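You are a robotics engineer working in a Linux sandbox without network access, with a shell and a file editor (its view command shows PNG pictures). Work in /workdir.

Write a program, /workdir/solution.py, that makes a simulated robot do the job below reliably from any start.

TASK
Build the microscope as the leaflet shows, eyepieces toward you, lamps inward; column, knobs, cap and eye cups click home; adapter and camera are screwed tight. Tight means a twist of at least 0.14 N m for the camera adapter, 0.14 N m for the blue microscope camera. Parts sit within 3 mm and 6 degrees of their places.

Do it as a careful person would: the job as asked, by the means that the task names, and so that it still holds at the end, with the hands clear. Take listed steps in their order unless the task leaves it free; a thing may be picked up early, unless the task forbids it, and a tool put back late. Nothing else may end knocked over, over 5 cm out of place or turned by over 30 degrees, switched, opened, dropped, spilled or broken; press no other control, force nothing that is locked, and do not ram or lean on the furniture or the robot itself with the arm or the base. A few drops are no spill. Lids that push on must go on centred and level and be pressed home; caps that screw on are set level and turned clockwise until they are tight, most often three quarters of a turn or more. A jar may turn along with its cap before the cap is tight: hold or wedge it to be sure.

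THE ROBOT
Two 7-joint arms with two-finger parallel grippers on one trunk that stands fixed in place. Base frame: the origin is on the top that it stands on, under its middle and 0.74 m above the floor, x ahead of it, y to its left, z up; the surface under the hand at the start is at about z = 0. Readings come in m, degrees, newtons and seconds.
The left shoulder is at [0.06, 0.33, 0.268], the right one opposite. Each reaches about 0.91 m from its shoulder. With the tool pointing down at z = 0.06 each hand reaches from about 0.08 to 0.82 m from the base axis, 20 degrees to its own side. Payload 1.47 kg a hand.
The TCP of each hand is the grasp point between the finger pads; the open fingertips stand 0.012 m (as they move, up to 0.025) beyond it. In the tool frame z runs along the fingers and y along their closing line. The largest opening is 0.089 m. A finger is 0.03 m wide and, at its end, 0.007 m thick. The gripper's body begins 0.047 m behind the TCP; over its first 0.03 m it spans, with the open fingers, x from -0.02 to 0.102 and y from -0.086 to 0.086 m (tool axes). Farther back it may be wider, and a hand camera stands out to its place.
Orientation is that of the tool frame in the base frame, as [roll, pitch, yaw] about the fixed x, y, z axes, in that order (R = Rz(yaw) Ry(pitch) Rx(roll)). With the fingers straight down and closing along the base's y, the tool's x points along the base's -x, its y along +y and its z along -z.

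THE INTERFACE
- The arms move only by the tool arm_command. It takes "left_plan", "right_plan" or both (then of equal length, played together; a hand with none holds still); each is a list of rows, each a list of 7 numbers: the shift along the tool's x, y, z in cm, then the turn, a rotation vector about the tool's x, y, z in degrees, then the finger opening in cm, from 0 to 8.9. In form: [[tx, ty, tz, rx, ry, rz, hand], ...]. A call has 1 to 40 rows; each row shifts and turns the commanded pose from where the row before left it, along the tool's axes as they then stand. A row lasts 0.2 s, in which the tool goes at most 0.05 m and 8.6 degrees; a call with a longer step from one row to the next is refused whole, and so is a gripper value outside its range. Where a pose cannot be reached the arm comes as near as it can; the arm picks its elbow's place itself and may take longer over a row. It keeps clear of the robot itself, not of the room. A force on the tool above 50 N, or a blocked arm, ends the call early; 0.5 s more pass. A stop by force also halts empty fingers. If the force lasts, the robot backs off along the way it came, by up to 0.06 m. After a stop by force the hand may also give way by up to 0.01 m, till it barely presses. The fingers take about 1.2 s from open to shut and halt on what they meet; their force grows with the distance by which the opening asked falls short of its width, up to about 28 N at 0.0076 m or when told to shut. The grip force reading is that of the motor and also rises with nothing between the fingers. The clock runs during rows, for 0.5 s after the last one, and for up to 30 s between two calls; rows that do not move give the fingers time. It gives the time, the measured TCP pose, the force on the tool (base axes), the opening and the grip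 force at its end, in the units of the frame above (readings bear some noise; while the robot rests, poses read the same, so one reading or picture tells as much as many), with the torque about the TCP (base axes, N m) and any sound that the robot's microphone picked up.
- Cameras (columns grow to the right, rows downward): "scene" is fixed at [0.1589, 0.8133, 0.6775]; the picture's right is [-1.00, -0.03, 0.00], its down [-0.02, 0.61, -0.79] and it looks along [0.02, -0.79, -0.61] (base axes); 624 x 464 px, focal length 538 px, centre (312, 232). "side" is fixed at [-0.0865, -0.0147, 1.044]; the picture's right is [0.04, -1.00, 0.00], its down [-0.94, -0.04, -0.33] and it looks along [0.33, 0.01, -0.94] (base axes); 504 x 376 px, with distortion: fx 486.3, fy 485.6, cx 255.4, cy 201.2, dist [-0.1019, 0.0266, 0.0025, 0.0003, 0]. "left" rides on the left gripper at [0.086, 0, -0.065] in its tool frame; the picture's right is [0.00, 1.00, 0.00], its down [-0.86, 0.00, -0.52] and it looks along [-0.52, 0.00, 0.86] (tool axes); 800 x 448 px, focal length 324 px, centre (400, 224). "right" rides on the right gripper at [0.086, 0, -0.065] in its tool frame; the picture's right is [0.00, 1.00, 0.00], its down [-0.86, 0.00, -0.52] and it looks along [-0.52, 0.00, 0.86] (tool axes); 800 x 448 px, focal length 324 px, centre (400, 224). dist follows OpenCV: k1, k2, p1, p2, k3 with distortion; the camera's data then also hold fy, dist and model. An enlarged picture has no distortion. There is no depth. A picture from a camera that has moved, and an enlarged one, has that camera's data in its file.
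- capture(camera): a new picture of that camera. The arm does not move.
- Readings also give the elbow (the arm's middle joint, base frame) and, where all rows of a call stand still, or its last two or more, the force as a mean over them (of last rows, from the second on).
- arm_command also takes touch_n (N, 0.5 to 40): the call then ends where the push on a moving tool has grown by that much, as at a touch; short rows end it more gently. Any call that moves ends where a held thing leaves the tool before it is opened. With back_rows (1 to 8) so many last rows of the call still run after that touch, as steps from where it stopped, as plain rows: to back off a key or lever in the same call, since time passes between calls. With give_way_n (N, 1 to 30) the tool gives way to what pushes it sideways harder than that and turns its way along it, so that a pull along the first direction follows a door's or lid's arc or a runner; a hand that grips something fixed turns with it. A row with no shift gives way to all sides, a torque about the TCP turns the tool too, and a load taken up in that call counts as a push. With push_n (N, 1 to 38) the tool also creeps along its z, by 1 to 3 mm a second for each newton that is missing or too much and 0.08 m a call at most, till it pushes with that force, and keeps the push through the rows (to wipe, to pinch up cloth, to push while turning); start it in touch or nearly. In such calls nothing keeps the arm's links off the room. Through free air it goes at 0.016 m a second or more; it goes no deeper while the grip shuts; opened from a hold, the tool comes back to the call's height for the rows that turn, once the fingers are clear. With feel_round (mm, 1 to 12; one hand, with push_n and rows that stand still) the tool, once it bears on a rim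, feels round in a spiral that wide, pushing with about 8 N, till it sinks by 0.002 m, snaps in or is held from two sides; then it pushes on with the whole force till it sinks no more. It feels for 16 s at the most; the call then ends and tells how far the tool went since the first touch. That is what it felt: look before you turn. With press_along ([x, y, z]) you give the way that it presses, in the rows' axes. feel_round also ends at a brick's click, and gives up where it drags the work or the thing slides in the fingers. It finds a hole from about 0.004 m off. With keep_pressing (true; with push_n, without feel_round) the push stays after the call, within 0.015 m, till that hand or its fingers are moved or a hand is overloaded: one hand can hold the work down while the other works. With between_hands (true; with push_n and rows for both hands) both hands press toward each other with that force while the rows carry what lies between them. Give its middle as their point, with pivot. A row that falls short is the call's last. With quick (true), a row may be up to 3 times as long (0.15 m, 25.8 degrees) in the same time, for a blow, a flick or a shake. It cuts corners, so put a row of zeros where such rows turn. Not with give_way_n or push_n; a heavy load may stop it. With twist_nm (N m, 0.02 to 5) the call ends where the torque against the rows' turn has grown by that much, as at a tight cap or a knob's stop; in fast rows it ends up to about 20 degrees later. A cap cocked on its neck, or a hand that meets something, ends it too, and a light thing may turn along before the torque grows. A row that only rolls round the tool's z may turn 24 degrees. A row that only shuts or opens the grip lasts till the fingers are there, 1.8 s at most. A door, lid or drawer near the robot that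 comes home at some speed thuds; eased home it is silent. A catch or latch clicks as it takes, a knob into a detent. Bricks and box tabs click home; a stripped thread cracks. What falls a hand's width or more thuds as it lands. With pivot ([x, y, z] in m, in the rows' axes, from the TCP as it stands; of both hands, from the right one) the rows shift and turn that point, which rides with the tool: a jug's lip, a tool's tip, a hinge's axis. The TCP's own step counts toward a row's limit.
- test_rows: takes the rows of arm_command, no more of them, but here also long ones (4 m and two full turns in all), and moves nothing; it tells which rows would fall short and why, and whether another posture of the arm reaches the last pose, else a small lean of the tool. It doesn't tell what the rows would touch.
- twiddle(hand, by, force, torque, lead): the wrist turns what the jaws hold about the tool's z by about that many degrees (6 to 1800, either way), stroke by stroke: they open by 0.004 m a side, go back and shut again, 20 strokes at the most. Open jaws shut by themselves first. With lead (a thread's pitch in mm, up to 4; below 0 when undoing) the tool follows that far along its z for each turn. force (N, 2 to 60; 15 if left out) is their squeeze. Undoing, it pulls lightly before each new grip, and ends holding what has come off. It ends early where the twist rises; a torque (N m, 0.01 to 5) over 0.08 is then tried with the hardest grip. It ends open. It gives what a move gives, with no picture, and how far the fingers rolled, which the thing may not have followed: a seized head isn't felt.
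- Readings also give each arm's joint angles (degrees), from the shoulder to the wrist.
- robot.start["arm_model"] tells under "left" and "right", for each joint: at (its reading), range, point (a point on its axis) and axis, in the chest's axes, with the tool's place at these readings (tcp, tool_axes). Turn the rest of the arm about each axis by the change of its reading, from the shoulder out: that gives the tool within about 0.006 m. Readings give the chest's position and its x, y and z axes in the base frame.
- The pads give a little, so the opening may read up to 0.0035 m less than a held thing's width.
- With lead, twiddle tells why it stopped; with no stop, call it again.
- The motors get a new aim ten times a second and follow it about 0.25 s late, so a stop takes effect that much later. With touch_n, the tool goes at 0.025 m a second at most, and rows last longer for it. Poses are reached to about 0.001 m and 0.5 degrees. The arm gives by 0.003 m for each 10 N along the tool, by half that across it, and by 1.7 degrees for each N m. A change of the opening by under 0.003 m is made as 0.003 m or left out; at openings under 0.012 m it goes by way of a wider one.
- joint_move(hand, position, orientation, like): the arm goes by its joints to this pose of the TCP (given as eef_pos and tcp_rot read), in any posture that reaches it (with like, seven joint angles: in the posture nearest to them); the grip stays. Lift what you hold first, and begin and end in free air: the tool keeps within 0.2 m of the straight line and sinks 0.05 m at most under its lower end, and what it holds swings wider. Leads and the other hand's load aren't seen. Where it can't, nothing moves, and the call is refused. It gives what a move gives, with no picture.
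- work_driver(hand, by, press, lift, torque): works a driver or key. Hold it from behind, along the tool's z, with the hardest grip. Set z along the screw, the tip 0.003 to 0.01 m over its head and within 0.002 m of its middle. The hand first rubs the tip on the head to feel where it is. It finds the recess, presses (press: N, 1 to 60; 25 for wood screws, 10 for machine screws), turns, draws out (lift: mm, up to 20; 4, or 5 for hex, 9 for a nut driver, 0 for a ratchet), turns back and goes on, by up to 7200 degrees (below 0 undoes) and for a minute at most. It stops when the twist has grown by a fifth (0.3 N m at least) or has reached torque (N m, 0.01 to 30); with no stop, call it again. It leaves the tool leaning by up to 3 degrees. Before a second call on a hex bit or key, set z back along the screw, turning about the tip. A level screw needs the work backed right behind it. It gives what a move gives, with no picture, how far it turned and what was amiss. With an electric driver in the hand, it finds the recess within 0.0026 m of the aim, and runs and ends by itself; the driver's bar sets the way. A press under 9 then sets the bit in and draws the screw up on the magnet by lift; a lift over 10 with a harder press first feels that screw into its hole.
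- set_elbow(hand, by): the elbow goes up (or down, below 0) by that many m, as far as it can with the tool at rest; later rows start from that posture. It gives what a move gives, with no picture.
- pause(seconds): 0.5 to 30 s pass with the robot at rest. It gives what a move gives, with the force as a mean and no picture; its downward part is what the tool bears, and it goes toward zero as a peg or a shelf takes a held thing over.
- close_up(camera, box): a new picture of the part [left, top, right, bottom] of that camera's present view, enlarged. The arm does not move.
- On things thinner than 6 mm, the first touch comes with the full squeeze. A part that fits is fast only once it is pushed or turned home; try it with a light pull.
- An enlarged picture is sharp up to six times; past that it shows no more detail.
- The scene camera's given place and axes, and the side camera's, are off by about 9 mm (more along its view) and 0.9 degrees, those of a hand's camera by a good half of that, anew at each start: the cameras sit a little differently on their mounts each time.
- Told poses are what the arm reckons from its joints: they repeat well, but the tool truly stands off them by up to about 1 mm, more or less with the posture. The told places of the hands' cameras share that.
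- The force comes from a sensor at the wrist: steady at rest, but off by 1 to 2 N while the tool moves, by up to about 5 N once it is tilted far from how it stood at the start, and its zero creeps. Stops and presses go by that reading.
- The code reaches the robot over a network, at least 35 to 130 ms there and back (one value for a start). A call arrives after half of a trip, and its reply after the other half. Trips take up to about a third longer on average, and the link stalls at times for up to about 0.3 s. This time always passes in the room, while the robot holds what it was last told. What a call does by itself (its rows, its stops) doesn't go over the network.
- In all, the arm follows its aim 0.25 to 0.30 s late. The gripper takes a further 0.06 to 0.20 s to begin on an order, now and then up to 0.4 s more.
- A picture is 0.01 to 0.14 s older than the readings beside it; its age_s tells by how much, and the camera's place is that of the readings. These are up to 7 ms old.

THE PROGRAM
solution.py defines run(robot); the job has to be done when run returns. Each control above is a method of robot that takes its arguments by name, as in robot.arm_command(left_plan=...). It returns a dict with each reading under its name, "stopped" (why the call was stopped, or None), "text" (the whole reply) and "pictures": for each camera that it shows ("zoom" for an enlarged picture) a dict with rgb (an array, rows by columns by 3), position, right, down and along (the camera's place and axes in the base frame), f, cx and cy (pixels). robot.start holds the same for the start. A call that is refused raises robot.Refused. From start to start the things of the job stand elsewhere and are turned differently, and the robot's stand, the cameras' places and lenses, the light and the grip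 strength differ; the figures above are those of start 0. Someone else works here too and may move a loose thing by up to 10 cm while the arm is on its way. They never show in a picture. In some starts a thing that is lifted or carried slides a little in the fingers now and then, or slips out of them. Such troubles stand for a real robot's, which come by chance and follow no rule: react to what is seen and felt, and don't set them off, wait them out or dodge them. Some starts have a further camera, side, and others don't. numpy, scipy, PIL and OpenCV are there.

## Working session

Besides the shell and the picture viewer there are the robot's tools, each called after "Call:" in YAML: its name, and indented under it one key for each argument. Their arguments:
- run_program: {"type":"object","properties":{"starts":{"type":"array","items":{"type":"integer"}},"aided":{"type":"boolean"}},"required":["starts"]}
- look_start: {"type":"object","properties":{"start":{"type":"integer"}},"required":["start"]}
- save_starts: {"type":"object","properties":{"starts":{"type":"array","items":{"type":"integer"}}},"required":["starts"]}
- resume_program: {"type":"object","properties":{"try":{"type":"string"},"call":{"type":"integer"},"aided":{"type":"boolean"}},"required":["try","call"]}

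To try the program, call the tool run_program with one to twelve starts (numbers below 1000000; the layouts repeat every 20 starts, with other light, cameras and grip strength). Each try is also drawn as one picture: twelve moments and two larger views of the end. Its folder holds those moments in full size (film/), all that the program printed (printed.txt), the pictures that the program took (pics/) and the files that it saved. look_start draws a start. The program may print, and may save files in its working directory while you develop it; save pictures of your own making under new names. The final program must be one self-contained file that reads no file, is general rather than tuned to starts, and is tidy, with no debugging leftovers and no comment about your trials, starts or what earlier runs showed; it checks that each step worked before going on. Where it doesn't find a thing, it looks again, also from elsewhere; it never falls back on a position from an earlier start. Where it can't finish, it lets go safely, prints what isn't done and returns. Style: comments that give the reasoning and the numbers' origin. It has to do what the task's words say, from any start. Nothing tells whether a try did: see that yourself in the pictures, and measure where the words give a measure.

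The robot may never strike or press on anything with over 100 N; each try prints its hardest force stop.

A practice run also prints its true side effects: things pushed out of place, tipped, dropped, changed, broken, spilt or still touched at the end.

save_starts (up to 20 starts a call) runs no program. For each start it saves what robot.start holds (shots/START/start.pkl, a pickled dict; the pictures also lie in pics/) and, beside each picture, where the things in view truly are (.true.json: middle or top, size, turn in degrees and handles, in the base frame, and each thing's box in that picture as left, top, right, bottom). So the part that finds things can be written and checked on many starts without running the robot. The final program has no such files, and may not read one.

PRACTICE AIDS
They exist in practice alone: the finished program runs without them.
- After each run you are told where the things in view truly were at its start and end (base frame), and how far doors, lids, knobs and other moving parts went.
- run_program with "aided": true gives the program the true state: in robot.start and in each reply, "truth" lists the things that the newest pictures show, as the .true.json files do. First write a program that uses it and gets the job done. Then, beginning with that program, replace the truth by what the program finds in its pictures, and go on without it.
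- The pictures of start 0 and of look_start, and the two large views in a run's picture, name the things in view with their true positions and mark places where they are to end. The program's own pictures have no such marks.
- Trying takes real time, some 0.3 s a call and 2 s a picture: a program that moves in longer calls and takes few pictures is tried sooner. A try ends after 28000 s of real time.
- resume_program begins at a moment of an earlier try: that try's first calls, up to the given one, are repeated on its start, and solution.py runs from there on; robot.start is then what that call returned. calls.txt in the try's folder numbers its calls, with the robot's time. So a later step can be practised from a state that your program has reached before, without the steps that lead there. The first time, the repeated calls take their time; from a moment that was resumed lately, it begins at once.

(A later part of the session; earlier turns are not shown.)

```bash
cd /workdir; sed -n 1,440p src/p8*.py
```

```text
# ----------------------------------------------------------------------------------------
# The job.
# ----------------------------------------------------------------------------------------

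RESTS, CLICKS, SCREWS, WAITS = range(4)   # how a part is made fast; a knob waits for its fellow


class Seat:
    """Where a part belongs: `at` in the frame of what it's `on`. It goes in by `depth`."""

    def __init__(self, name, kind, on, at, depth, finish=RESTS):
        self.name, self.kind, self.on, self.at, self.depth, self.finish = name, kind, on, at, depth, finish
        # The optics hang far out in front of the column, and a few newtons more unclick it.
        self.steadied = kind in (OBJECTIVE, HEAD, ADAPTER, CAMERA, EYEPIECE, CUP)


SIDES = (("left", 1), ("right", -1))
STEPS = [
    Seat("stage plate", PLATE, "base", shift(), 4),
    *[Seat(f"{side} clip", CLIP, "base", shift(38, 34 * y, 1) @ turn(z=35 * y), 9) for side, y in SIDES[::-1]],
    Seat("column", COLUMN, "base", shift(113), 26, CLICKS),
    Seat("spacer", SPACER, "column", shift(z=26), 152),
    Seat("focus arm", ARM, "column", shift(z=68), 110),
    *[Seat(f"{side} knob", KNOB, "focus arm", shift(-30, 27.5 * y, 22) @ turn(z=90 * y), 9.5, WAITS)
      for side, y in SIDES],
    Seat("column cap", CAP, "column", shift(z=170), 8, CLICKS),
    *[Seat(f"{side} lamp", LAMP, "base", shift(-6, 68 * y) @ turn(z=90 * y), 18) for side, y in SIDES],
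    Seat("objective", OBJECTIVE, "focus arm", shift(-113, 0, 2), 40),
    Seat("head", HEAD, "objective", shift(z=30), 22),
    Seat("camera adapter", ADAPTER, "head", PORT, 6, SCREWS),
    Seat("camera", CAMERA, "camera adapter", shift(z=26), 6, SCREWS),
    *[Seat(f"{side} eyepiece", EYEPIECE, "head", TUBES[side] @ shift(z=-21), 21) for side, _ in SIDES],
    *[Seat(f"{side} eye cup", CUP, f"{side} eyepiece", shift(z=42), 7, CLICKS) for side, _ in SIDES],
]
SEATS = {seat.name: seat for seat in STEPS}

TIGHT = 0.2    # N m: the task's 0.14, and three times the noise of the torque reading
TRIES = 12
NO_ROOM = 50   # the cost of a grasp that would hit something
HEMMED_IN = 8  # that of one with 1.5 mm of room
GONE = "isn't to be seen in its place"


@functools.lru_cache
def hand_points(width, opening):
    """Points on the fingers, so far open and shut on this width, and on the rest of the hand."""
    return np.vstack([fingers(opening).skin(5), fingers(width).skin(5)]), palm(opening).skin(10)


def column_grasp(hand):
    """The tool in the column's frame: from the hand's own side and nearly level, between the focus
    arm and the cap, with the camera underneath and out of the other hand's way."""
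    side = hand.chain.side
    return shift(0, -5 * side, 143) @ facing_down(90 * side) @ turn(y=-75) @ shift(z=-fingertip(20))


class Job(Bench):
    def __init__(self, robot):
        super().__init__(robot)
        self.built = {"base": self.base}
        self.busy = self.hands[0]   # the other hand is parked, or steadies the column
        self.barred = []            # hands and grasps that led nowhere in this step
        self.postures = {}          # those that have been worked out
        self.doubts = []            # what couldn't be made sure of
        self.unheard = 0            # clicks that were given up on

    def home(self, seat):
        """The pose of a seat, as its parent was last seen."""
        return self.built[seat.on].pose @ seat.at

    def seated(self, seat):
        return self.home(seat) @ turn(y=-seat.kind.sags)

    def loose(self, kind):
        return [thing for thing in self.things if thing.kind is kind and thing.parent is None]

    def note_built(self, part, seat):
        part.parent, self.built[seat.name] = self.built[seat.on], part
        self.square_up()

    def square_up(self):
        """Notes each built part as its seat holds it. That tells its depth and its tilt better than
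        a picture does, and leaves it 2 mm of play at most."""
        self.place(self.base, shift(*self.base.pose[:2, 3], BASE.stand) @ turn(z=heading(self.base.pose)))
        for seat in STEPS[:len(self.built) - 1]:
            part, kind = self.built[seat.name], seat.kind
            error, middle = inv(self.seated(seat)) @ part.pose, kind.model.middle
            turned = turn(z=wrap(heading(error), kind.repeat) if kind.repeat else 0)
            aside = np.clip(apply(error, middle) - apply(turned, middle), -2, 2) * (1 - kind.way)
            self.place(part, self.seated(seat) @ shift(*aside) @ turned)

    # --- Choosing a grasp ---

    def kept_free(self, seat):
        """The room that either hand needs to steady the column during this step."""
        return [(model, self.built["column"].pose @ column_grasp(hand))
                for hand in self.hands for model in (fingers(20), palm(20)) if seat.steadied]

    def crowding(self, part, pose, grasp, up, beside=()):
        """The cost of how little room a grasp has, with the part in this pose and a little way up."""
        tool, (tips, back) = pose @ grasp.tool, hand_points(grasp.width, grasp.opening)
        room = (back @ tool[2, :3]).min() + tool[2, 3] - TRAY
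        if room < 0 or (tips @ tool[2, :3]).min() + tool[2, 3] < TRAY + 0.5:
            return NO_ROOM
        tips, back = apply(tool, tips), apply(tool, back)
        room = min(room, clearance(back, [(part.kind.model, pose)]))
        for rise in (0, 40):
            if room >= 0:
                room = clearance(np.vstack([tips, back]) + rise * up, [*self.bodies(part), *beside], min(room, 10))
        return max(0, (10 - room) / 3) ** 2 + NO_ROOM * (room < 0)

    def choose(self, parts, grasps, ends, outward, seat=None):
        """Which of these parts to take, with which hand and grasp, and to which of these poses,
        which are come to from outward: the choice with most room at both ends, the easiest
        postures and the least change of hands. Gives nothing where there's no room."""
        crowded, options, best = {}, [], (NO_ROOM,)
        beside = self.kept_free(seat) if seat else []

        def once(known, label, tool, work, *arguments):
            key = label, *np.round(tool[:3].ravel(), 1)
            if key not in known:
                known[key] = work(*arguments)
            return known[key]

        def posture(hand, tool, approach):
            return once(self.postures, (hand, *approach), tool, hand.chain.posture, [shift(*approach) @ tool, tool])

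        for part, grasp in itertools.product(parts, grasps):
            first, crowding = part.pose @ grasp.tool, self.crowding(part, part.pose, grasp, part.up)
            for end in ends if crowding < NO_ROOM else ():
                last = end @ grasp.tool
                if last[2, 2] < -0.2:   # the fingers still point downward
                    slant = sum((max(0, 135 - lean(tool)) / 15) ** 2 for tool in (first, last))
                    cost = grasp.cost + crowding + slant + 0.3 * (wrap(heading(first) - heading(last)) / 180) ** 2
                    options.append((cost, part, grasp, end, first, last))

        for cost, part, grasp, end, first, last in sorted(options, key=lambda option: option[0]):
            if cost < best[0]:
                cost += once(crowded, grasp.width, last, self.crowding, part, end, grasp, outward / norm(outward), beside)
            for hand in self.hands if cost < best[0] else ():
                taking = posture(hand, first, 100 * part.up)
                setting = taking and posture(hand, last, outward)
                if setting:
                    across = max(0, -hand.chain.side * first[1, 3]) / 120   # the other arm may be in the way
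                    total = (cost + taking[0] + setting[0] + across ** 2 + 0.5 * (hand is not self.busy)
                             + 3 * bool(beside and hand.steadying)
                             + 10 * self.barred.count((hand, grasp.tool.tobytes())))
                    if seat and seat.finish == SCREWS:   # the first stroke should be a long one
                        total += 8 * (1 - hand.chain.stroke(setting[1][-1]) / 350) ** 2
                    if total < best[0]:
                        best = total, part, hand, grasp, end
        return best[1:]

    # --- Taking a part ---

    def sees(self, part, shots):
        """Measures a part that the hand is coming to. Unless it stands flat it may lean a little."""
        frame, tilt = shift(*part.pose[:3, 3]), 0.7 if part.kind.holder or part.seat else 0.05
        if part.fallen:
            return self.measure(part, shots, frame, (3, 3, 2, 5, 5, 5), CERTAIN)
        return self.measure(part, shots, frame, (3, 3, 0.7, tilt, tilt, 4))

    def other_way_up(self, part, shot):
        """From afar a dropped thing may look the same either way up. Notes it, if this close look tells otherwise."""
        if part.seat or not part.missed or 15 < lean(part.pose) < 165:
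            return False
        middle = shift(*part.kind.model.middle)
        (_, met), (flipped, flipped_met) = (
            self.best_fit(part, pose, [shot], shift(*pose[:3, 3]), (3, 3, 0.1, 0.5, 0.5, 4))
            for pose in (part.pose, part.pose @ middle @ turn(x=180) @ inv(middle)))
        if flipped_met > max(met + 0.1, CERTAIN):
            part.pose = flipped
        return part.pose is flipped

    def come_over(self, hand, part, grasp, opening, steadied=False):
        """Brings the hand over a part and looks at it. Gives the shot, if the part is still there."""
        other, self.busy = self.other(hand), hand
        hand.withdraw()
        if steadied:
            self.steady(other)
        elif not (other.steadying and self.on_own_side(hand, part.pose)):
            self.park(other)
        hand.grip(opening)
        self.travel(hand, shift(*(70 * part.up)) @ part.pose @ grasp.tool, part.pose @ grasp.tool)
        hand.way_out = [hand.pose]
        shot = hand.look(apply(part.pose, part.kind.model.skin(10)))
        if self.other_way_up(part, shot):
            raise Failure("it lies the other way up")
        return shot if self.sees(part, [shot]) else None

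    def on_own_side(self, hand, pose):
        return hand.chain.side * (pose[1, 3] - self.base.pose[1, 3]) > 100

    def pick(self, hand, part, grasp):
        """Grasps a part and lifts it free. It's looked at from above and again between the fingers,
        since someone may have moved it meanwhile."""
        self.barred.append((hand, grasp.tool.tobytes()))
        far = self.come_over(hand, part, grasp, grasp.opening)
        if far:
            tool = part.pose @ grasp.tool
            stopped = hand.move(shift(*(55 * part.up)) @ tool, tool, stride=5, touch_n=6)
            near = hand.look(apply(part.pose, part.kind.model.skin(10)))
        if not (far and self.sees(part, [near]) and self.sees(part, [far, near])):
            self.barred.pop()
            part.lose(part.pose)
            raise Failure("it isn't where it was seen")
        if stopped:
            raise Failure("the hand met something on its way down")
        if norm((inv(hand.pose) @ part.pose @ grasp.tool)[:3, 3]) > 1.2:
            hand.reach(part.pose @ grasp.tool, stride=2)

        hand.grip(part.kind.squeezed)
        if not -5 < hand.width - grasp.width < 3:
            width = hand.width
            hand.grip(grasp.opening)
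            part.lose(part.pose)
            raise Failure(f"the fingers closed to {width:.0f} mm instead of {grasp.width:.0f}")
        # The pads centre it and square it, but leave it as it is along their faces.
        hand.hold = twist(untwist(inv(hand.pose) @ part.pose @ grasp.tool) * (1, 0, 1, 0, 1, 0)) @ inv(grasp.tool)
        if part.seat:
            way, length = part.pose[:3, :3] @ part.kind.way, part.seat.depth
        else:
            way, length = UP, part.kind.sunk * (not part.fallen)
            part.source = part.pose
        seat, part.pose, part.seat = part.seat, None, None
        hand.part, hand.grasp, hand.slipped = part, grasp, False
        if hand.nudge(way, [4] * (int(length / 4) + 2), touch_n=25):
            self.let_go(hand, seat)
            raise Failure("it doesn't come away")
        hand.way_out = []

    def take(self, seat):
        """Takes a part for this seat, in a way that suits the seat. If need be, it's moved first."""
        kind, parts = seat.kind, self.loose(seat.kind)
        for part in parts:
            if part.pose is None:
                self.find_again(part)
            if not (part.seat or part.fallen or kind.holder) and self.hemmed_in(part):
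                self.shove(part)
        parts = [part for part in parts if part.seat is seat] or parts   # one that sits wrong is in the way
        home = self.home(seat) @ shift(*(kind.way * (kind.drops + 1)))
        outward = home[:3, :3] @ (kind.way * (seat.depth + 20) + 70 * UP)
        # What stays up only in a socket is stood in its seat, whichever way round it can be.
        rightly, anyhow = (([home @ spin for spin in spins], outward, seat) for spins in (kind.turns, kind.sockets))
        sockets = [] if kind.stands else [rightly, anyhow]
        for moves_left in range(4, -1, -1):
            part, choice = parts[0], self.choose([part for part in parts if not part.fallen], kind.grasps, *rightly)
            choice = choice or part.fallen and self.first_move(part, part.pose, sockets)
            if choice:
                break
            if part.seat or not (part.fallen or self.hemmed_in(part)):
                raise Failure("there's no room to set it in")
            if not moves_left:
                raise DeadEnd(f"the {seat.name} can't be stood up")
            self.set_up(part, sockets)
        part, hand, grasp, end = choice
        part.turned, part.chances = inv(home) @ end, 2
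        self.pick(hand, part, grasp)

    # --- Parts that have fallen, or are hemmed in ---

    def fell_in(self, seat):
        """Looks whether a part that has just been lost over its seat has dropped home.
        One that has stopped in the seat's mouth is noted there, to be taken again."""
        hand, kind, home = self.busy, seat.kind, self.seated(seat)
        mouth = home @ shift(*(kind.way * seat.depth))
        for part in self.loose(kind):
            if part.pose is None and max(norm((pose - mouth)[:2, 3]) for pose in (part.missed[-1], hand.pose)) < 90:
                hand.grip(min(grasp.opening for grasp in kind.grasps))
                shots = [hand.look([*apply(home, kind.model.skin(10)), *apply(mouth, kind.model.skin(10))])]
                starts = [home @ part.turned @ shift(*(kind.way * out)) for out in (0, kind.slack, seat.depth)]
                pose, met = max((self.best_fit(part, start, shots, start, (1, 1, 1, 1, 1, 3)) for start in starts),
                                key=lambda found: found[1])
                if met > CERTAIN:
                    part.pose, part.seat = pose, seat
                    if seat.finish != SCREWS and norm((pose - home)[:3, 3]) < kind.slack + 2:
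                        self.note_built(part, seat)
        return seat.name in self.built

    def free_places(self, part, rests):
        """Poses in which a part can be put down to rest like this. There's sure to be tray between any two
        parts that were laid out on one side of the base; the three most open of those spots serve."""
        kind, others = part.kind, self.bodies(part)
        here = apply(part.pose, kind.model.middle)
        laid = [apply(thing.laid, thing.kind.model.middle) * (1, 1, 0) for thing in self.things[1:]]
        spots = [(one + other) / 2 for one, other in itertools.combinations_with_replacement(laid, 2)
                 if (one[1] > self.base.pose[1, 3]) == (other[1] > self.base.pose[1, 3])]
        best = []
        for spot in sorted(spots, key=lambda spot: norm(spot - here) / 20 - clearance([spot + 20 * UP], others, 120)):
            if len(best) < 3 and all(norm(spot - other) > 50 for other in best):
                best.append(spot)
        poses = [shift(*spot) @ turn(z=yaw) @ rest for spot in best for yaw in range(0, 360, 45) for rest in rests]
        return self.roomy(part, poses, others)

    def roomy(self, part, poses, others):
        skin = part.kind.model.skin(8)
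        return [pose for pose in poses if clearance(apply(pose, skin), others) > 5]

    def first_move(self, part, start, goals):
        """The choice for the first of these goals to which the part can be moved by a pinch, if it lies at start."""
        lies, part.pose = part.pose, start
        choices = (self.choose([part], part.pinches, *goal) for goal in goals if goal[0])
        choice, part.pose = next(filter(None, choices), None), lies
        return choice

    def set_up(self, part, sockets):
        """Stands a part up in its holder or in the open. Where the hand can't tip it so far at one go, it's
        laid on its side in a place from where it can, or from where it goes into one of these sockets. Failing
        that it's tipped over, or laid in the open as it is; and where it can't be taken at all, it's dragged."""
        kind, lies, choice = part.kind, part.pose, None

        def goal(poses, spins=(turn(),)):
            return [pose @ spin for pose in poses for spin in spins], 45 * UP

        others = [body for body in self.bodies(part) if body[0] is not kind.holder]
        upright = [goal(self.roomy(part, [part.laid @ spin for spin in kind.sockets if part.fallen], others)),
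                   goal(self.free_places(part, kind.rests(TRAY, [0])) if kind.stands else [])]
        as_it_is = self.free_places(part, [kind.resting(lies, TRAY)])
        halfway, spins = as_it_is, [turn()]
        if not 60 < lean(lies) < 120:
            halfway, spins = self.free_places(part, kind.rests(TRAY, [90], 90)), kind.spins
        tipped = self.free_places(part, kind.rests(TRAY, [115], 90)) if lean(lies) > 120 else []

        if self.least_crowding(part, lies, part.pinches) < NO_ROOM:
            choice = self.first_move(part, lies, upright)
            if not choice and self.first_move(part, lies, [goal(halfway, spins)]):
                onward = (pose for pose in halfway if self.first_move(part, pose, sockets[1:] + upright))
                choice = self.first_move(part, lies, (goal([pose], spins) for pose in onward))
            choice = choice or self.first_move(part, lies, [goal(tipped, spins), goal(as_it_is)])
        if choice:
            _, hand, grasp, end = choice
            part.chances = 0
            self.pick(hand, part, grasp)
            self.put_down(hand, end)
        else:
            self.shove(part)

    def hemmed_in(self, part):
        return self.least_crowding(part, part.pose, part.kind.grasps) > HEMMED_IN

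    def least_crowding(self, part, pose, grasps):
        return min([NO_ROOM] + [self.crowding(part, pose, grasp, UP) for grasp in grasps])

    def shove(self, part):
        """Drags a part to where there's room round it, with shut fingertips on its top."""
        skin, others = apply(part.pose, part.kind.model.skin(5)), self.bodies(part)
        gap, holds = min(1, clearance(skin, others) - 2), part.pinches if part.fallen else part.kind.grasps

        def cost(way):
            if min(clearance(skin + share * way, others) for share in np.linspace(0.2, 1, 5)) < gap:
                return np.inf
            end = shift(*way) @ part.pose   # where it was laid out there is tray under it
            return self.least_crowding(part, end, holds[::len(holds) // 40 + 1]) + (norm(way) + norm(end[:3, 3] - part.laid[:3, 3])) / 40

        way = min((length * turn(z=yaw)[:3, 0] for length in (15, 30, 45, 60) for yaw in ANY_WAY), key=cost)
        top = skin[skin[:, 2] > skin[:, 2].max() - 1].mean(0)
        on_top = [Grasp(inv(part.pose) @ shift(*top) @ press.tool @ shift(z=fingertip(0)), 0, press.cost, spare=0)
                  for press in presses(0, 0)]
        choice = self.choose([part], on_top, [shift(*way) @ part.pose], 70 * UP)
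        if not choice:
            part.lose(part.pose)   # it may have been seen wrongly
            raise Failure("there's no room to get at it")
        _, hand, grasp, _ = choice
        if not self.come_over(hand, part, grasp, 0):
            part.lose(part.pose)
            raise Failure("it isn't where it was seen")
        self.touch_down(hand, part, grasp)
        hand.way_out = [shift(*(way + 70 * UP)) @ hand.pose]
        hand.move(shift(*way) @ hand.pose, stride=3, **hand.pushing(-UP, 5))
        part.pose = shift(*way) @ part.pose
        hand.withdraw()

    def touch_down(self, hand, part, grasp):
        hand.reach(shift(*(10 * part.up)) @ part.pose @ grasp.tool, stride=5, touch_n=6)
        hand.move(shift(*(-4 * part.up)) @ part.pose @ grasp.tool, stride=1, touch_n=3)

    # --- Setting it in ---

    def check_hold(self, hand, shot=None):
        """Measures how the part lies between the pads. There it can only slide and swing, and roll by
        some 4 degrees if it's held by a round piece. Gives the share of its edges that were met."""
        kind = hand.part.kind
        shot = shot or hand.look(apply(hand.pose @ hand.hold, kind.model.skin(10)))
        frame, roll = shot.tool, 0.2
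        if kind.rolls is not None:
            piece = hand.hold @ kind.rolls
            frame, roll = frame @ shift(*piece[:3, 3]) @ turn(y=np.degrees(np.arctan2(piece[0, 2], piece[2, 2]))), 4
        expected = len(self.in_view(hand.part, shot.tool @ hand.hold, shot))

        def fitted(pose, spread, **options):
            return refine(kind.model, pose, [shot], frame, (*spread, roll), self.bodies(), expected=expected, **options)

        rolled = [frame @ turn(z=angle) @ inv(frame) @ shot.tool @ hand.hold for angle in (0, 4, -4) if abs(angle) <= roll]
        best, met = max((fitted(pose, (0.4, 0.3, 0.4, 0.2, 0.5), reaches=(2, 1, 0.5, 0.5)) for pose in rolled),
                        key=lambda found: found[1])
        hold = inv(shot.tool) @ best
        for swung, slid in itertools.product((0, 10, -10), (0, 4, 8, 12, -4)):
            if met < 0.85:
                pose, pose_met = fitted(shift(z=-slid) @ shot.tool @ turn(y=swung) @ hold, (2, 0.3, 3, 0.3, 6))
                if pose_met > max(met, LIKELY) + 0.1:
                    best, met = pose, pose_met
        hand.hold = inv(shot.tool) @ best
        return met

    def let_go(self, hand, seat=None):
        """Opens the fingers and backs away from what they held."""
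        part, hand.part = hand.part, None
        part.pose, part.seat = hand.pose @ hand.hold, seat
        hand.grip(hand.grasp.opening - 2)
        hand.way_out = [shift(*(part.up * max(70, part.seat.depth if part.seat else 0))) @ hand.pose]

    def steady(self, hand):
        """Takes hold of the column and leans on it. Its click comes undone at about 1.7 N m, and the optics'
        weight makes up to 1.3 of that. Drawing it back by 10 N bears as much; pushing down keeps the base put."""
        column = self.built["column"]
        if not hand.steadying:
            self.other(hand).withdraw()
            hand.withdraw()
            hand.grip(40)
            tool = column.pose @ column_grasp(hand)
            self.travel(hand, tool @ shift(z=-55), tool)
            hand.way_out = [hand.pose]
            shot = hand.look(points_round(apply(column.pose, (0, 0, 143)), 35))
            seen, met = self.best_fit(column, column.pose, [shot], column.pose, (2, *[0.1] * 5))
            ahead = apply(inv(column.pose), seen[:3, 3])[0] * (met > LIKELY)   # from its side only that shows
            hand.reach(column.pose @ shift(ahead + 1) @ column_grasp(hand), stride=5, touch_n=4)
            hand.idle = hand.force
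            hand.grip(0)
            if abs(hand.width - 20) > 4:
                hand.grip(40)
                raise Failure("the fingers missed the column")
            hand.steadying = True
        load = 10 * column.pose[:3, 0] - 13 * UP
        if self.link.sounds[-1:] == ["pop"]:   # if that was the column, it clicks home again at 17 to 20 N
            hand.bear(load - 10 * UP, hand.idle, 0.22)
        hand.bear(load, hand.idle, 0.22)
        # Unless the robot is told to keep it up, the push is let off whenever the other hand is stopped.
        hand.rest(keep_pressing=True, **hand.pushing(load / norm(load), norm(load) - hand.idle @ load / norm(load)))
```

```bash
cd /workdir; sed -n 441,900p src/p8*.py
```

```text
    def sees_parent(self, seat, shots):
        """Measures what the seat is on."""
        parent = self.built[seat.on]
        mouth = self.home(seat) @ shift(*(seat.kind.way * seat.depth))
        return self.measure(parent, shots, shift(*mouth[:3, 3]), (3, 3, 0.7, 0.1, 0.1, 1))

    def put(self, hand, seat):
        """Carries the part to its seat, sets it in, makes it fast and lets go of it."""
        part, kind = hand.part, seat.kind

        def held(out, up=0):   # a part that sags would jam, so it goes in tipped the other way
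            return self.home(seat) @ part.turned @ shift(*(kind.way * out + up * UP)) @ turn(y=1.5 * kind.sags)

        def tool(out, up=0):
            return held(out, up) @ inv(hand.hold)

        def about_mouth():
            return apply(self.home(seat), points_round(kind.way * seat.depth, 40))

        other = self.other(hand)
        self.square_up()
        if not other.steadying:
            self.park(other)
        # The steep view from far tells where the seat is, and the slanted one from near how high.
        above = tool(seat.depth + 20, 70)
        view = self.viewpoint(hand, self.built[seat.on], above, about_mouth().mean(0), self.kept_free(seat))
        self.travel(hand, view, above, tool(0))
        if seat.steadied:
            self.steady(other)
        shots = [hand.look(about_mouth())]
        if not self.sees_parent(seat, shots):
            self.find_stand()
            raise Failure(f"the {seat.on} isn't where it was")
        hand.reach(tool(seat.depth + 20, 65))
        hand.way_out = [hand.pose]
        hand.reach(tool(seat.depth + 20, 40), tool(seat.depth + 18), stride=5, touch_n=6)
        shots.append(hand.look([*about_mouth(), *apply(hand.pose @ hand.hold, kind.model.skin(10))]))
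        self.sees_parent(seat, shots)
        self.check_hold(hand, shots[-1])
        hand.reach(tool(seat.depth + 11), stride=3, touch_n=5)
        hand.way_out.insert(0, hand.pose)
        if kind.squeezed:   # rubber settles between the pads, so it's measured once more
            self.check_hold(hand)
        way = self.home(seat)[:3, :3] @ kind.way
        if seat.finish == SCREWS:
            hand.creep(tool(seat.depth + 2), way)
            self.screw(hand, way)
        else:
            self.slide_in(hand, held(kind.drops), way, seat.depth - kind.drops, kind.slack)
        if seat.finish == CLICKS and not kind.squeezed:   # a soft part would slide up between the pads
            self.push(hand, -way, kind.clicks_at, 1)
        self.let_go(hand, seat)
        self.note_built(part, seat)
        hand.withdraw()

    def slide_in(self, hand, home, way, depth, slack):
        """Slides the part to this pose, from over a mouth that lies `depth` out along the way. The arm
        follows a quarter of a second late, so it creeps wherever a touch is to be expected."""
        gentle = hand.part.kind.gentle

        def off():
            return (hand.pose @ hand.hold)[:3, 3] - home[:3, 3]

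        def over_mouth(gap, aside=0):
            return shift(*((depth + gap) * way + aside)) @ home @ inv(hand.hold)

        def on_rim():
            return off() @ way > max(slack, depth - 4)

        def arrived():
            return -5 < off() @ way < slack and norm(np.cross(off(), way)) < 7

        def lower(touch):
            out, rows = off() @ way, []
            while out > -6:
                rows.append(4 if 9 < out < depth - 4 else 1)
                out -= rows[-1]
            hand.nudge(-way, rows, touch_n=touch)

        hand.creep(over_mouth(2), way)
        lower(gentle)
        if on_rim():   # it may have shifted between the pads
            hand.nudge(way, [3] * 3)
            self.check_hold(hand)
            hand.reach(over_mouth(10), stride=3)
            hand.creep(over_mouth(2), way)
            lower(gentle)
        for angle in (0, 180, 60, 240, 120, 300):
            if on_rim():   # it's tried a little to each side
                hand.nudge(way, [2] * 2)
                hand.creep(over_mouth(1.5, apply(turn(*(way * angle)), 1.3 * np.cross(way, home[:3, 1]))), way, 2)
                lower(gentle)
        if on_rim():   # then the robot feels round, which rocks the stand more
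            hand.rest(feel_round=4, **hand.pushing(-way, gentle))
            lower(gentle)
        for tilt in (0, 1.4, -2.8, 1.4):
            if not arrived():
                self.check_hold(hand)
            if off() @ way > slack and not on_rim():   # it jams if it's cocked, so it's rocked under a light push
                pivot = hand.pose @ shift(*hand.hold[:3, 3])
                if tilt:
                    hand.move(pivot @ turn(y=tilt) @ inv(pivot) @ hand.pose, stride=0.5, **hand.pushing(-way, gentle / 2))
                lower(gentle + 1)
        if not arrived():
            raise Failure(f"it ends {norm(off()):.0f} mm from home")

    def put_down(self, hand, pose):
        """Sets the part down on the tray, or in its holder there."""
        part = hand.part
        sunk = part.kind.sunk * (part.in_holder(pose) and lean(part.kind.righted(pose)) < 10)

        def tool(up):
            return shift(z=up) @ pose @ inv(hand.hold)

        if not self.on_own_side(hand, pose):
            self.park(self.other(hand))
        self.travel(hand, tool(sunk + 40), tool(0))
        hand.way_out = [hand.pose]
        self.check_hold(hand)
        hand.move(tool(sunk + 11), stride=4, touch_n=6)
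        with contextlib.suppress(Failure):   # wherever it has come to bear, it's looked at before it's taken again
            self.slide_in(hand, pose, UP, sunk, 3)
        self.let_go(hand)
        part.pose = part.kind.righted(pose)
        hand.withdraw()

    # --- Making it fast ---

    def unclicked(self):
        """How many of the joints that click have not been heard to, or have been heard to come undone."""
        finishes = [SEATS[name].finish for name in self.built if name in SEATS]
        due = finishes.count(CLICKS) + 2 * (finishes.count(WAITS) == 2)
        return due - self.link.sounds.count("snap") + self.link.sounds.count("pop") - self.unheard

    def push(self, hand, way, forces, coming=0):
        """Presses harder and harder till something clicks, unless all is clicked already, with
        so many clicks coming besides. After each stop the hand eases off by itself."""
        snaps = self.link.sounds.count("snap")
        for force in forces:
            if self.unclicked() + coming > 0 and self.link.sounds.count("snap") == snaps:
                hand.nudge(way, [1] * int(4 + 0.7 * force), touch_n=force)   # arm and stand give 0.6 mm a newton

    def press(self, seat):
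        """Presses a part that sits in its seat home, with the fingertips."""
        part = self.built[seat.name]
        choice = self.choose([part], seat.kind.presses, [part.pose], 70 * part.up, seat)
        if not choice:
            raise Failure(f"there's no room to press the {seat.name}")
        _, hand, grasp, _ = choice
        self.barred.append((hand, grasp.tool.tobytes()))
        if not self.come_over(hand, part, grasp, grasp.width, seat.steadied):
            self.find_stand()
            self.look_for_stray(seat)
            raise Failure(f"the {seat.name} {GONE}")
        self.touch_down(hand, part, grasp)
        # A tube stands off the head's axis, so a push along it would turn the head; this one aims inward.
        inward = self.base.pose[:3, 1] * apply(inv(self.base.pose), part.pose[:3, 3])[1] / -300
        self.push(hand, inward - part.up, [force + 4 for force in seat.kind.clicks_at])
        hand.withdraw()
        self.square_up()

    def press_knobs(self):
        """Presses both knobs home at once. Pressed from one side, the base would slide away, so
        each hand's shut fingers lean on one knob's face and the two pushes are kept alike."""
        knobs = [self.built[f"{hand.name} knob"] for hand in self.hands]
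        ways = [-knob.pose[:3, 0] for knob in knobs]

        def tool(knob, out, up=0):
            return (knob.pose @ shift(17.5 + out, 0, up) @ facing_down() @ turn(y=-30)
                    @ shift(PAD, 0, -fingertip(0)))

        def advance(*steps):
            self.link.call("arm_command", **{
                f"{hand.name}_plan": hand.rows([np.r_[hand.pose[:3, :3].T @ way * length, 0, 0, 0] for length in lengths])
                for hand, way, lengths in zip(self.hands, ways, steps)})

        for hand, knob in sorted(zip(self.hands, knobs), key=lambda pair: pair[0] is not self.busy):
            hand.grip(0)
            self.travel(hand, tool(knob, 50, 40), tool(knob, 0))
            hand.way_out = [tool(knob, 35)]
        for hand, knob, way in zip(self.hands, knobs, ways):
            hand.reach(tool(knob, 8))
            hand.nudge(way, [1] * 14, touch_n=2)
        for _ in range(30):
            pushes = np.array([-hand.force @ way for hand, way in zip(self.hands, ways)])
            if self.unclicked() <= 0 or pushes.max() > 32:
                break
            advance(*[(step, 0, 0) for step in 0.8 + np.clip(0.15 * (pushes[::-1] - pushes), -0.8, 0.8)])
        advance(*[[-2] * 10] * 2)
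        for hand in self.hands:
            hand.withdraw()

    def secure(self, seat):
        """Presses what may not be clicked till all is. That is this step's part, unless something
        was last heard to come undone: that is most likely the column."""
        top = SEATS["column cap" if "column cap" in self.built else "column"]
        own = [seat] if seat.finish in (CLICKS, WAITS) else []
        for suspect in own * (self.link.sounds[-1:] != ["pop"]) + [top, *own, top, SEATS["right knob"]]:
            if self.unclicked() > 0 and suspect.name in self.built:
                self.press_knobs() if suspect.finish == WAITS else self.press(suspect)
        if self.unclicked() > 0:
            self.doubts.append(f"a click is missing since the {seat.name}")
        self.unheard += self.unclicked()

    def screw(self, hand, way):
        """Sets the part on its thread and turns it, stroke by stroke, till it's tight. The least
        offset from the thread's axis would rock the stand, so the part finds the thread by itself,
        between loosened fingers, and the wrist gives way while it turns."""
        def roll(step, count, **options):
            return hand.send([(0, 0, 0, 0, 0, step)] * int(count), **options)

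        def take_hold():
            hand.grip(0)
            if hand.width < width - 5:
                hand.part.lose(hand.pose)
                hand.part = None
                hand.grip(hand.grasp.opening)
                raise Failure("it's gone from its thread")

        def tighten():
            """The head sits loose in the objective, and turns along at 0.009 N m for each newton that it
            bears; it weighs 5 N. The thread is 22 mm behind its axis, so a push to the left holds it, too."""
            hand.bear(3 * self.base.pose[:3, 1] - 14 * way, idle_force, 0.45)
            for _ in range(12):
                roll(1, 2)
                twist_now = hand.reading("moment") @ way - idle_twist
                if twist_now > TIGHT:
                    break
            hand.bear(np.zeros(3), idle_force, 0.45)
            return twist_now > TIGHT

        width = hand.width
        hand.grip(width + 4)
        hand.nudge(-way, [1] * 4)
        idle_force, idle_twist, height = hand.force, hand.reading("moment") @ way, hand.pose[2, 3]
        take_hold()
        turned, caught = 0, False
        for _ in range(12):
            if hand.chain.stroke(hand.joints) < 70:
                if not caught and not hand.nudge(way, [0.5] * 12, touch_n=2):
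                    raise Failure("it doesn't catch its thread")
                caught = True
                back, pose = 90 * int((hand.chain.stroke(-hand.joints) - 10) / 90), hand.pose
                hand.grip(1.3 * width + 8)   # clear of a square's corners
                roll(-22.5, back / 22.5)
                hand.reach(shift(z=height - turned / 360 - pose[2, 3]) @ pose @ turn(z=-back))   # 1 mm a turn
                take_hold()
            ahead = hand.chain.stroke(hand.joints)
            # Running down takes about 0.04 N m; then the twist rises by 0.015 N m a degree.
            stopped = roll(4, (ahead - 40) / 4, push_n=2, give_way_n=1.5, twist_nm=0.08)
            turned += ahead - hand.chain.stroke(hand.joints)
            if stopped and tighten():
                if turned > 250:
                    return
                roll(-6, turned / 6 + 5)
                raise Failure("it jams at the start of its thread")
        self.doubts.append(f"the {hand.part.kind.name} doesn't get tight")

    # --- Checking, and trying again ---

    def misfit(self, seat, shots):
        """What these shots show to be wrong with a part in its seat. The limits are the task's
        3 mm and 6 degrees, less what a measurement may be off."""
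        part = self.built[seat.name]
        pose = part.pose
        self.sees_parent(seat, shots)
        part.pose = pose
        if not self.measure(part, shots, pose, (1, 1, 1, 0.7, 0.7, 3)):
            return GONE
        error = inv(self.seated(seat)) @ part.pose
        # Its depth was felt as it went in, and a picture from along its way tells that less well.
        off = norm((apply(error, seat.kind.model.middle) - seat.kind.model.middle) * (1 - 0.4 * seat.kind.way))
        if seat.kind in (CLIP, LAMP) and abs(heading(error)) > 3.5:
            return f"is turned by {heading(error):.0f} degrees"
        if off > (2.6 if seat.finish == RESTS else 5) or lean(error) > 4:
            return f"sits {off:.1f} mm and {lean(error):.0f} degrees off"
        return None

    def confirm(self, hand, seat):
        """Looks at the part now that the fingers are off it, and from the side too if it seems wrong."""
        part, start = self.built[seat.name], hand.pose
        around = apply(part.pose, points_round(part.kind.model.middle, part.kind.model.radius + 12))
        shots = [hand.look(around)]
        wrong = self.misfit(seat, shots)
        for aside in (50, -50) if wrong else ():
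            pose = start @ shift(0, aside, -25)
            if hand.chain.posture([start, pose]) and self.room_at(hand, pose) > 15:
                hand.reach(pose)
                return self.misfit(seat, shots + [hand.look(around)])
        return wrong

    def look_for_stray(self, seat):
        """If the last part that was built is found lying about, its step begins anew."""
        part, stray = self.built[seat.name], Thing(seat.kind)
        if seat is STEPS[len(self.built) - 2] and self.look_round(stray, part.pose):
            del self.built[seat.name]
            part.pose, part.seat, part.parent = stray.pose, None, None
            raise Failure("it has fallen out of its place")

    def astray(self):
        """How far the head is turned anticlockwise, and how far it stands to the left of the stage.
        It sits loose in the objective, and the focus arm has a degree of play on the column."""
        error = inv(self.base.pose) @ self.built["head"].pose
        return heading(error), error[1, 3]

    def look_at_head(self):
        """Measures the head against the base, in one picture from in front and above. Gives whether it's there."""
        hand, head = self.busy, self.built["head"]
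        poses = {yaw: self.base.pose @ shift(-10, 0, 340) @ facing_down(180 + yaw) for yaw in (0, 30, -30, 60, -60)}
        yaw = min(poses, key=lambda yaw: (hand.chain.posture([poses[yaw]]) or [np.inf])[0] + abs(yaw) / 30)
        self.travel(hand, poses[yaw])
        shots = [hand.look([*apply(head.pose, HEAD.model.skin(20)), *apply(self.base.pose, points_round(UP, 80))])]
        if not self.measure(head, shots, head.pose, (1.5, 1.5, 0.7, 0.1, 0.1, 3)):
            return False
        pose = head.pose
        self.measure(self.base, shots, self.base.pose, (1, 1, 0.3, 0.01, 0.01, 0.3))
        self.place(head, pose)
        return True

    def nudge_head(self, hand, beyond):
        """Sets both fingertips on the flat of the head's flank, and carries it round to where it belongs.
        They have to go round with it: a straight push locks by the pads' friction."""
        head, side, (turned, aside), opening = self.built["head"], hand.chain.side, self.astray(), 29
        tool = (head.pose @ shift(7, 28 * side, 40) @ facing_down(90 * side) @ turn(y=-78)
                @ shift(PAD, 0, -fingertip(opening)))
        tool = tool @ shift(z=clearance(apply(tool, fingers(opening).skin(2)), [(HEAD.model, head.pose)]))
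        carry = head.pose @ shift(0, -side * (beyond + max(0, side * aside))) @ turn(z=-turned) @ inv(head.pose)
        self.busy = hand
        self.steady(self.other(hand))
        hand.grip(opening)
        self.travel(hand, tool @ shift(z=-50), tool)
        hand.way_out = [hand.pose]
        hand.reach(tool @ shift(z=-8), stride=5, touch_n=3)
        hand.move(tool @ shift(z=4), stride=1, touch_n=2)
        start = hand.pose
        hand.way_out.insert(0, carry @ start @ shift(z=-15))
        hand.move(*[start @ twist(share * untwist(inv(start) @ carry @ start)) for share in np.linspace(0.1, 1, 10)],
                  touch_n=9)
        hand.withdraw()

    def straighten_head(self, seat):
        """Screwing, and pushing into the tubes, may have turned the head or swung it aside.
        A push that falls short is made deeper the next time: the stand gives, too."""
        for beyond in (1.5, 2, 2.5, 3, 3, None):
            if seat is STEPS[-1]:   # in the end it has to stand so with the hands off
                self.other(self.busy).withdraw()
            self.secure(seat)
            self.find_stand()
            turned, aside = self.astray()
            if abs(turned) < 2.5 and abs(aside) < 2.5:
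                return
            if beyond:
                self.nudge_head(self.busy if abs(turned) >= 2.5 else self.hands[int(aside < 0)], beyond)
        self.doubts.append("the head may not stand straight")

    def find_stand(self):
        """Finds the base again, and with it all that is built on it."""
        if "head" in self.built and self.look_at_head():
            return
        self.fixtures.append(UNSEEN)
        try:
            shots = self.sweep(spots_round(self.base.pose), points_round(apply(self.base.pose, (20, 0, 60)), 130))
        finally:
            self.fixtures.pop()
        if shots and not self.measure(self.base, shots, self.base.pose, (3, 3, 0.5, 0.01, 0.01, 2)):
            for pose in Overview(shots).find(BASE, []):
                self.place(self.base, pose)
        self.square_up()
        if "head" in self.built:
            self.measure(self.built["head"], shots, self.built["head"].pose, (2, 2, 1, 0.1, 0.1, 5))

    def recover(self, hand):
        """Brings a hand into free air and sees whether it still has its part. A part that keeps
        missing its seat is put back, to be taken in another way."""
        part, pose, slipped = hand.part, hand.pose, hand.slipped
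        hand.slipped = False
        try:
            hand.withdraw()
            if part:
                hand.rest()
                # The fingers don't shut on rubber, so there only a look tells.
                if hand.width < 3 or part.kind.squeezed and self.check_hold(hand) < 0.5:
                    part.lose(pose)
                    hand.part = None
                    return
                part.chances -= not slipped
                if part.chances <= 0:
                    self.put_down(hand, part.source)
        except Failure as failure:
            print(f"While backing out: {failure}.")

    def do(self, seat):
        """One step of the leaflet, tried again where it goes wrong."""
        self.barred.clear()
        retakes = 2
        for tried in range(TRIES):
            try:
                if tried % 4 == 3:   # what keeps going wrong may come from a stand that has slid
                    self.find_stand()
                if seat.name not in self.built:
                    if not (self.busy.part or self.fell_in(seat)):
                        self.take(seat)
                    if self.busy.part:
                        self.put(self.busy, seat)
                    wrong = self.confirm(self.busy, seat)
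                    if wrong == GONE:
                        self.look_for_stray(seat)
                    elif wrong and seat.finish in (RESTS, WAITS) and retakes and self.unclicked() <= 0:
                        retakes -= 1
                        self.built.pop(seat.name).parent = None
                        raise Failure(f"it {wrong}")
                    if wrong and seat.finish in (RESTS, SCREWS):   # of the others the click tells
                        self.doubts.append(f"the {seat.name} {wrong}")
                    self.square_up()
                self.secure(seat)
                if seat.name in ("head", "camera", STEPS[-1].name):
                    self.straighten_head(seat)
                return
            except DeadEnd:
                raise
            except Failure as failure:
                print(f"The {seat.name}: {failure}.")
                for hand in (self.busy, self.other(self.busy)):
                    self.recover(hand)
        raise Failure(f"the {seat.name} couldn't be fitted in {TRIES} tries")

    def clear_hands(self):
        """Puts down what is still held, and takes both hands away."""
        for hand in (self.busy, self.other(self.busy)):
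            try:
                if hand.part:
                    self.put_down(hand, hand.part.source)
                self.park(hand)
            except Failure as failure:
                print(f"The {hand.name} hand stays where it is: {failure}.")


def run(robot):
    job = Job(robot)
    try:
        job.survey()
        for seat in STEPS:
            job.do(seat)
    except Failure as failure:
        print(f"Stopping: {failure}.")
    job.clear_hands()
    if job.unclicked() > 0:
        job.doubts.append("something was heard to come undone in the end")
    undone = [seat.name for seat in STEPS if seat.name not in job.built]
    print(f"Not done: {', '.join(undone)}." if undone else "All parts are fitted.")
    for doubt in job.doubts:
        print(f"Not sure: {doubt}.")
```

```bash
cd /workdir; for s in 0 4; do echo "=== $s"; python3 dev/ev.py 043_start$s | cut -c1-220 | head -70; done
```

```text
=== 0
## 043_start0
stage@71: The right clip: the hand met something on its way down.
stage@157: stage clip the right clip couldnt be fitted in 6 tries
stage@157: RESULT stage clip False calls 100
stage@190: The right clip: it isnt where it was seen.
stage@205: l "left OOR: row 12 (row 12: the arm would meet the robots body; short by 0.005 m and 1.0 de
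stage@209: The right clip: no free way for the left hand.
stage@212: stage clip the right clip couldnt be fitted in 6 tries
stage@212: RESULT stage clip False calls 43
spot@212: setup spot lamp no free way for the left hand
focus@212: setup focus knob no free way for the left hand
column@213: setup column cap no free way for the left hand
eyepiece@213: setup eyepiece no free way for the left hand
eyepiece@213: The left hand stays where it is: no free way for the left hand.
eyepiece@213: []
=== 4
## 043_start4
focus@75: focus knob the hand met something on its way down
focus@89: hold 0.71/0.91 [-2.1 -0.1 -0.5  0.1  3.3  0. ]
focus@100: search 10 calls [11.1 -0.3 -0.1]->[-6.8 -0.2 0.2]
focus@106: focus knob it isnt where it was seen
focus@132: hold 0.8/0.91 [-2.1  0.   1.7  0.   3.5 -0. ]
focus@151: refused
focus@172: hold 0.76/0.94 [-3.  -0.1  1.7  0.   1.7 -0. ]
focus@184: RESULT focus knob True calls 128
eye@208: r the right forearm leant on something, up to 108 N, HP of base, trunk or arm so far: 107 N,
eye@208: eye cup the right hand fell 278 mm short
eye@211: r the right forearm leant on something, up to 102 N, HP of base, trunk or arm so far: 107 N,
eye@211: eye cup the right hand fell 279 mm short
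eye@214: r the right forearm leant on something, up to 114 N, HP of base, trunk or arm so far: 113 N,
eye@214: eye cup the right hand fell 279 mm short
eye@217: r the right forearm leant on something, up to 108 N, HP of base, trunk or arm so far: 113 N,
eye@217: eye cup the right hand fell 279 mm short
eye@242: r the right forearm leant on something, up to 43 N, HP of base, trunk or arm so far: 113 N, 
eye@242: eye cup the right hand fell 242 mm short
eye@243: r the right forearm leant on something, up to 5 N, HP of base, trunk or arm so far: 113 N]
eye@244: r -60. -43. 20. 135. 25. 130. -161.]]
eye@245: r the right forearm leant on something, up to 43 N, HP of base, trunk or arm so far: 113 N, 
eye@245: eye cup the right hand fell 242 mm short
eye@245: RESULT eye cup False calls 48
focus@247: r the right forearm leant on something, up to 7 N, HP of base, trunk or arm so far: 113 N]
focus@272: r right OOR: row 3 (row 3: the arm would meet the other arm; short by 0.014 m and 0.0 degree
focus@273: r right OOR: row 1 (row 1: the arm would meet the other arm; short by 0.014 m and 0.0 degree
focus@273: focus knob the right hand fell 14 mm short
focus@293: r right OOR: row 3 (row 3: the arm would meet the other arm; short by 0.012 m and 0.0 degree
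focus@294: r right OOR: row 1 (row 1: the arm would meet the other arm; short by 0.012 m and 0.0 degree
focus@294: focus knob the right hand fell 12 mm short
focus@315: refused
focus@347: RESULT focus knob True calls 90
focus@347: The right hand stays where it is: no free way for the right hand.
focus@347: []
```

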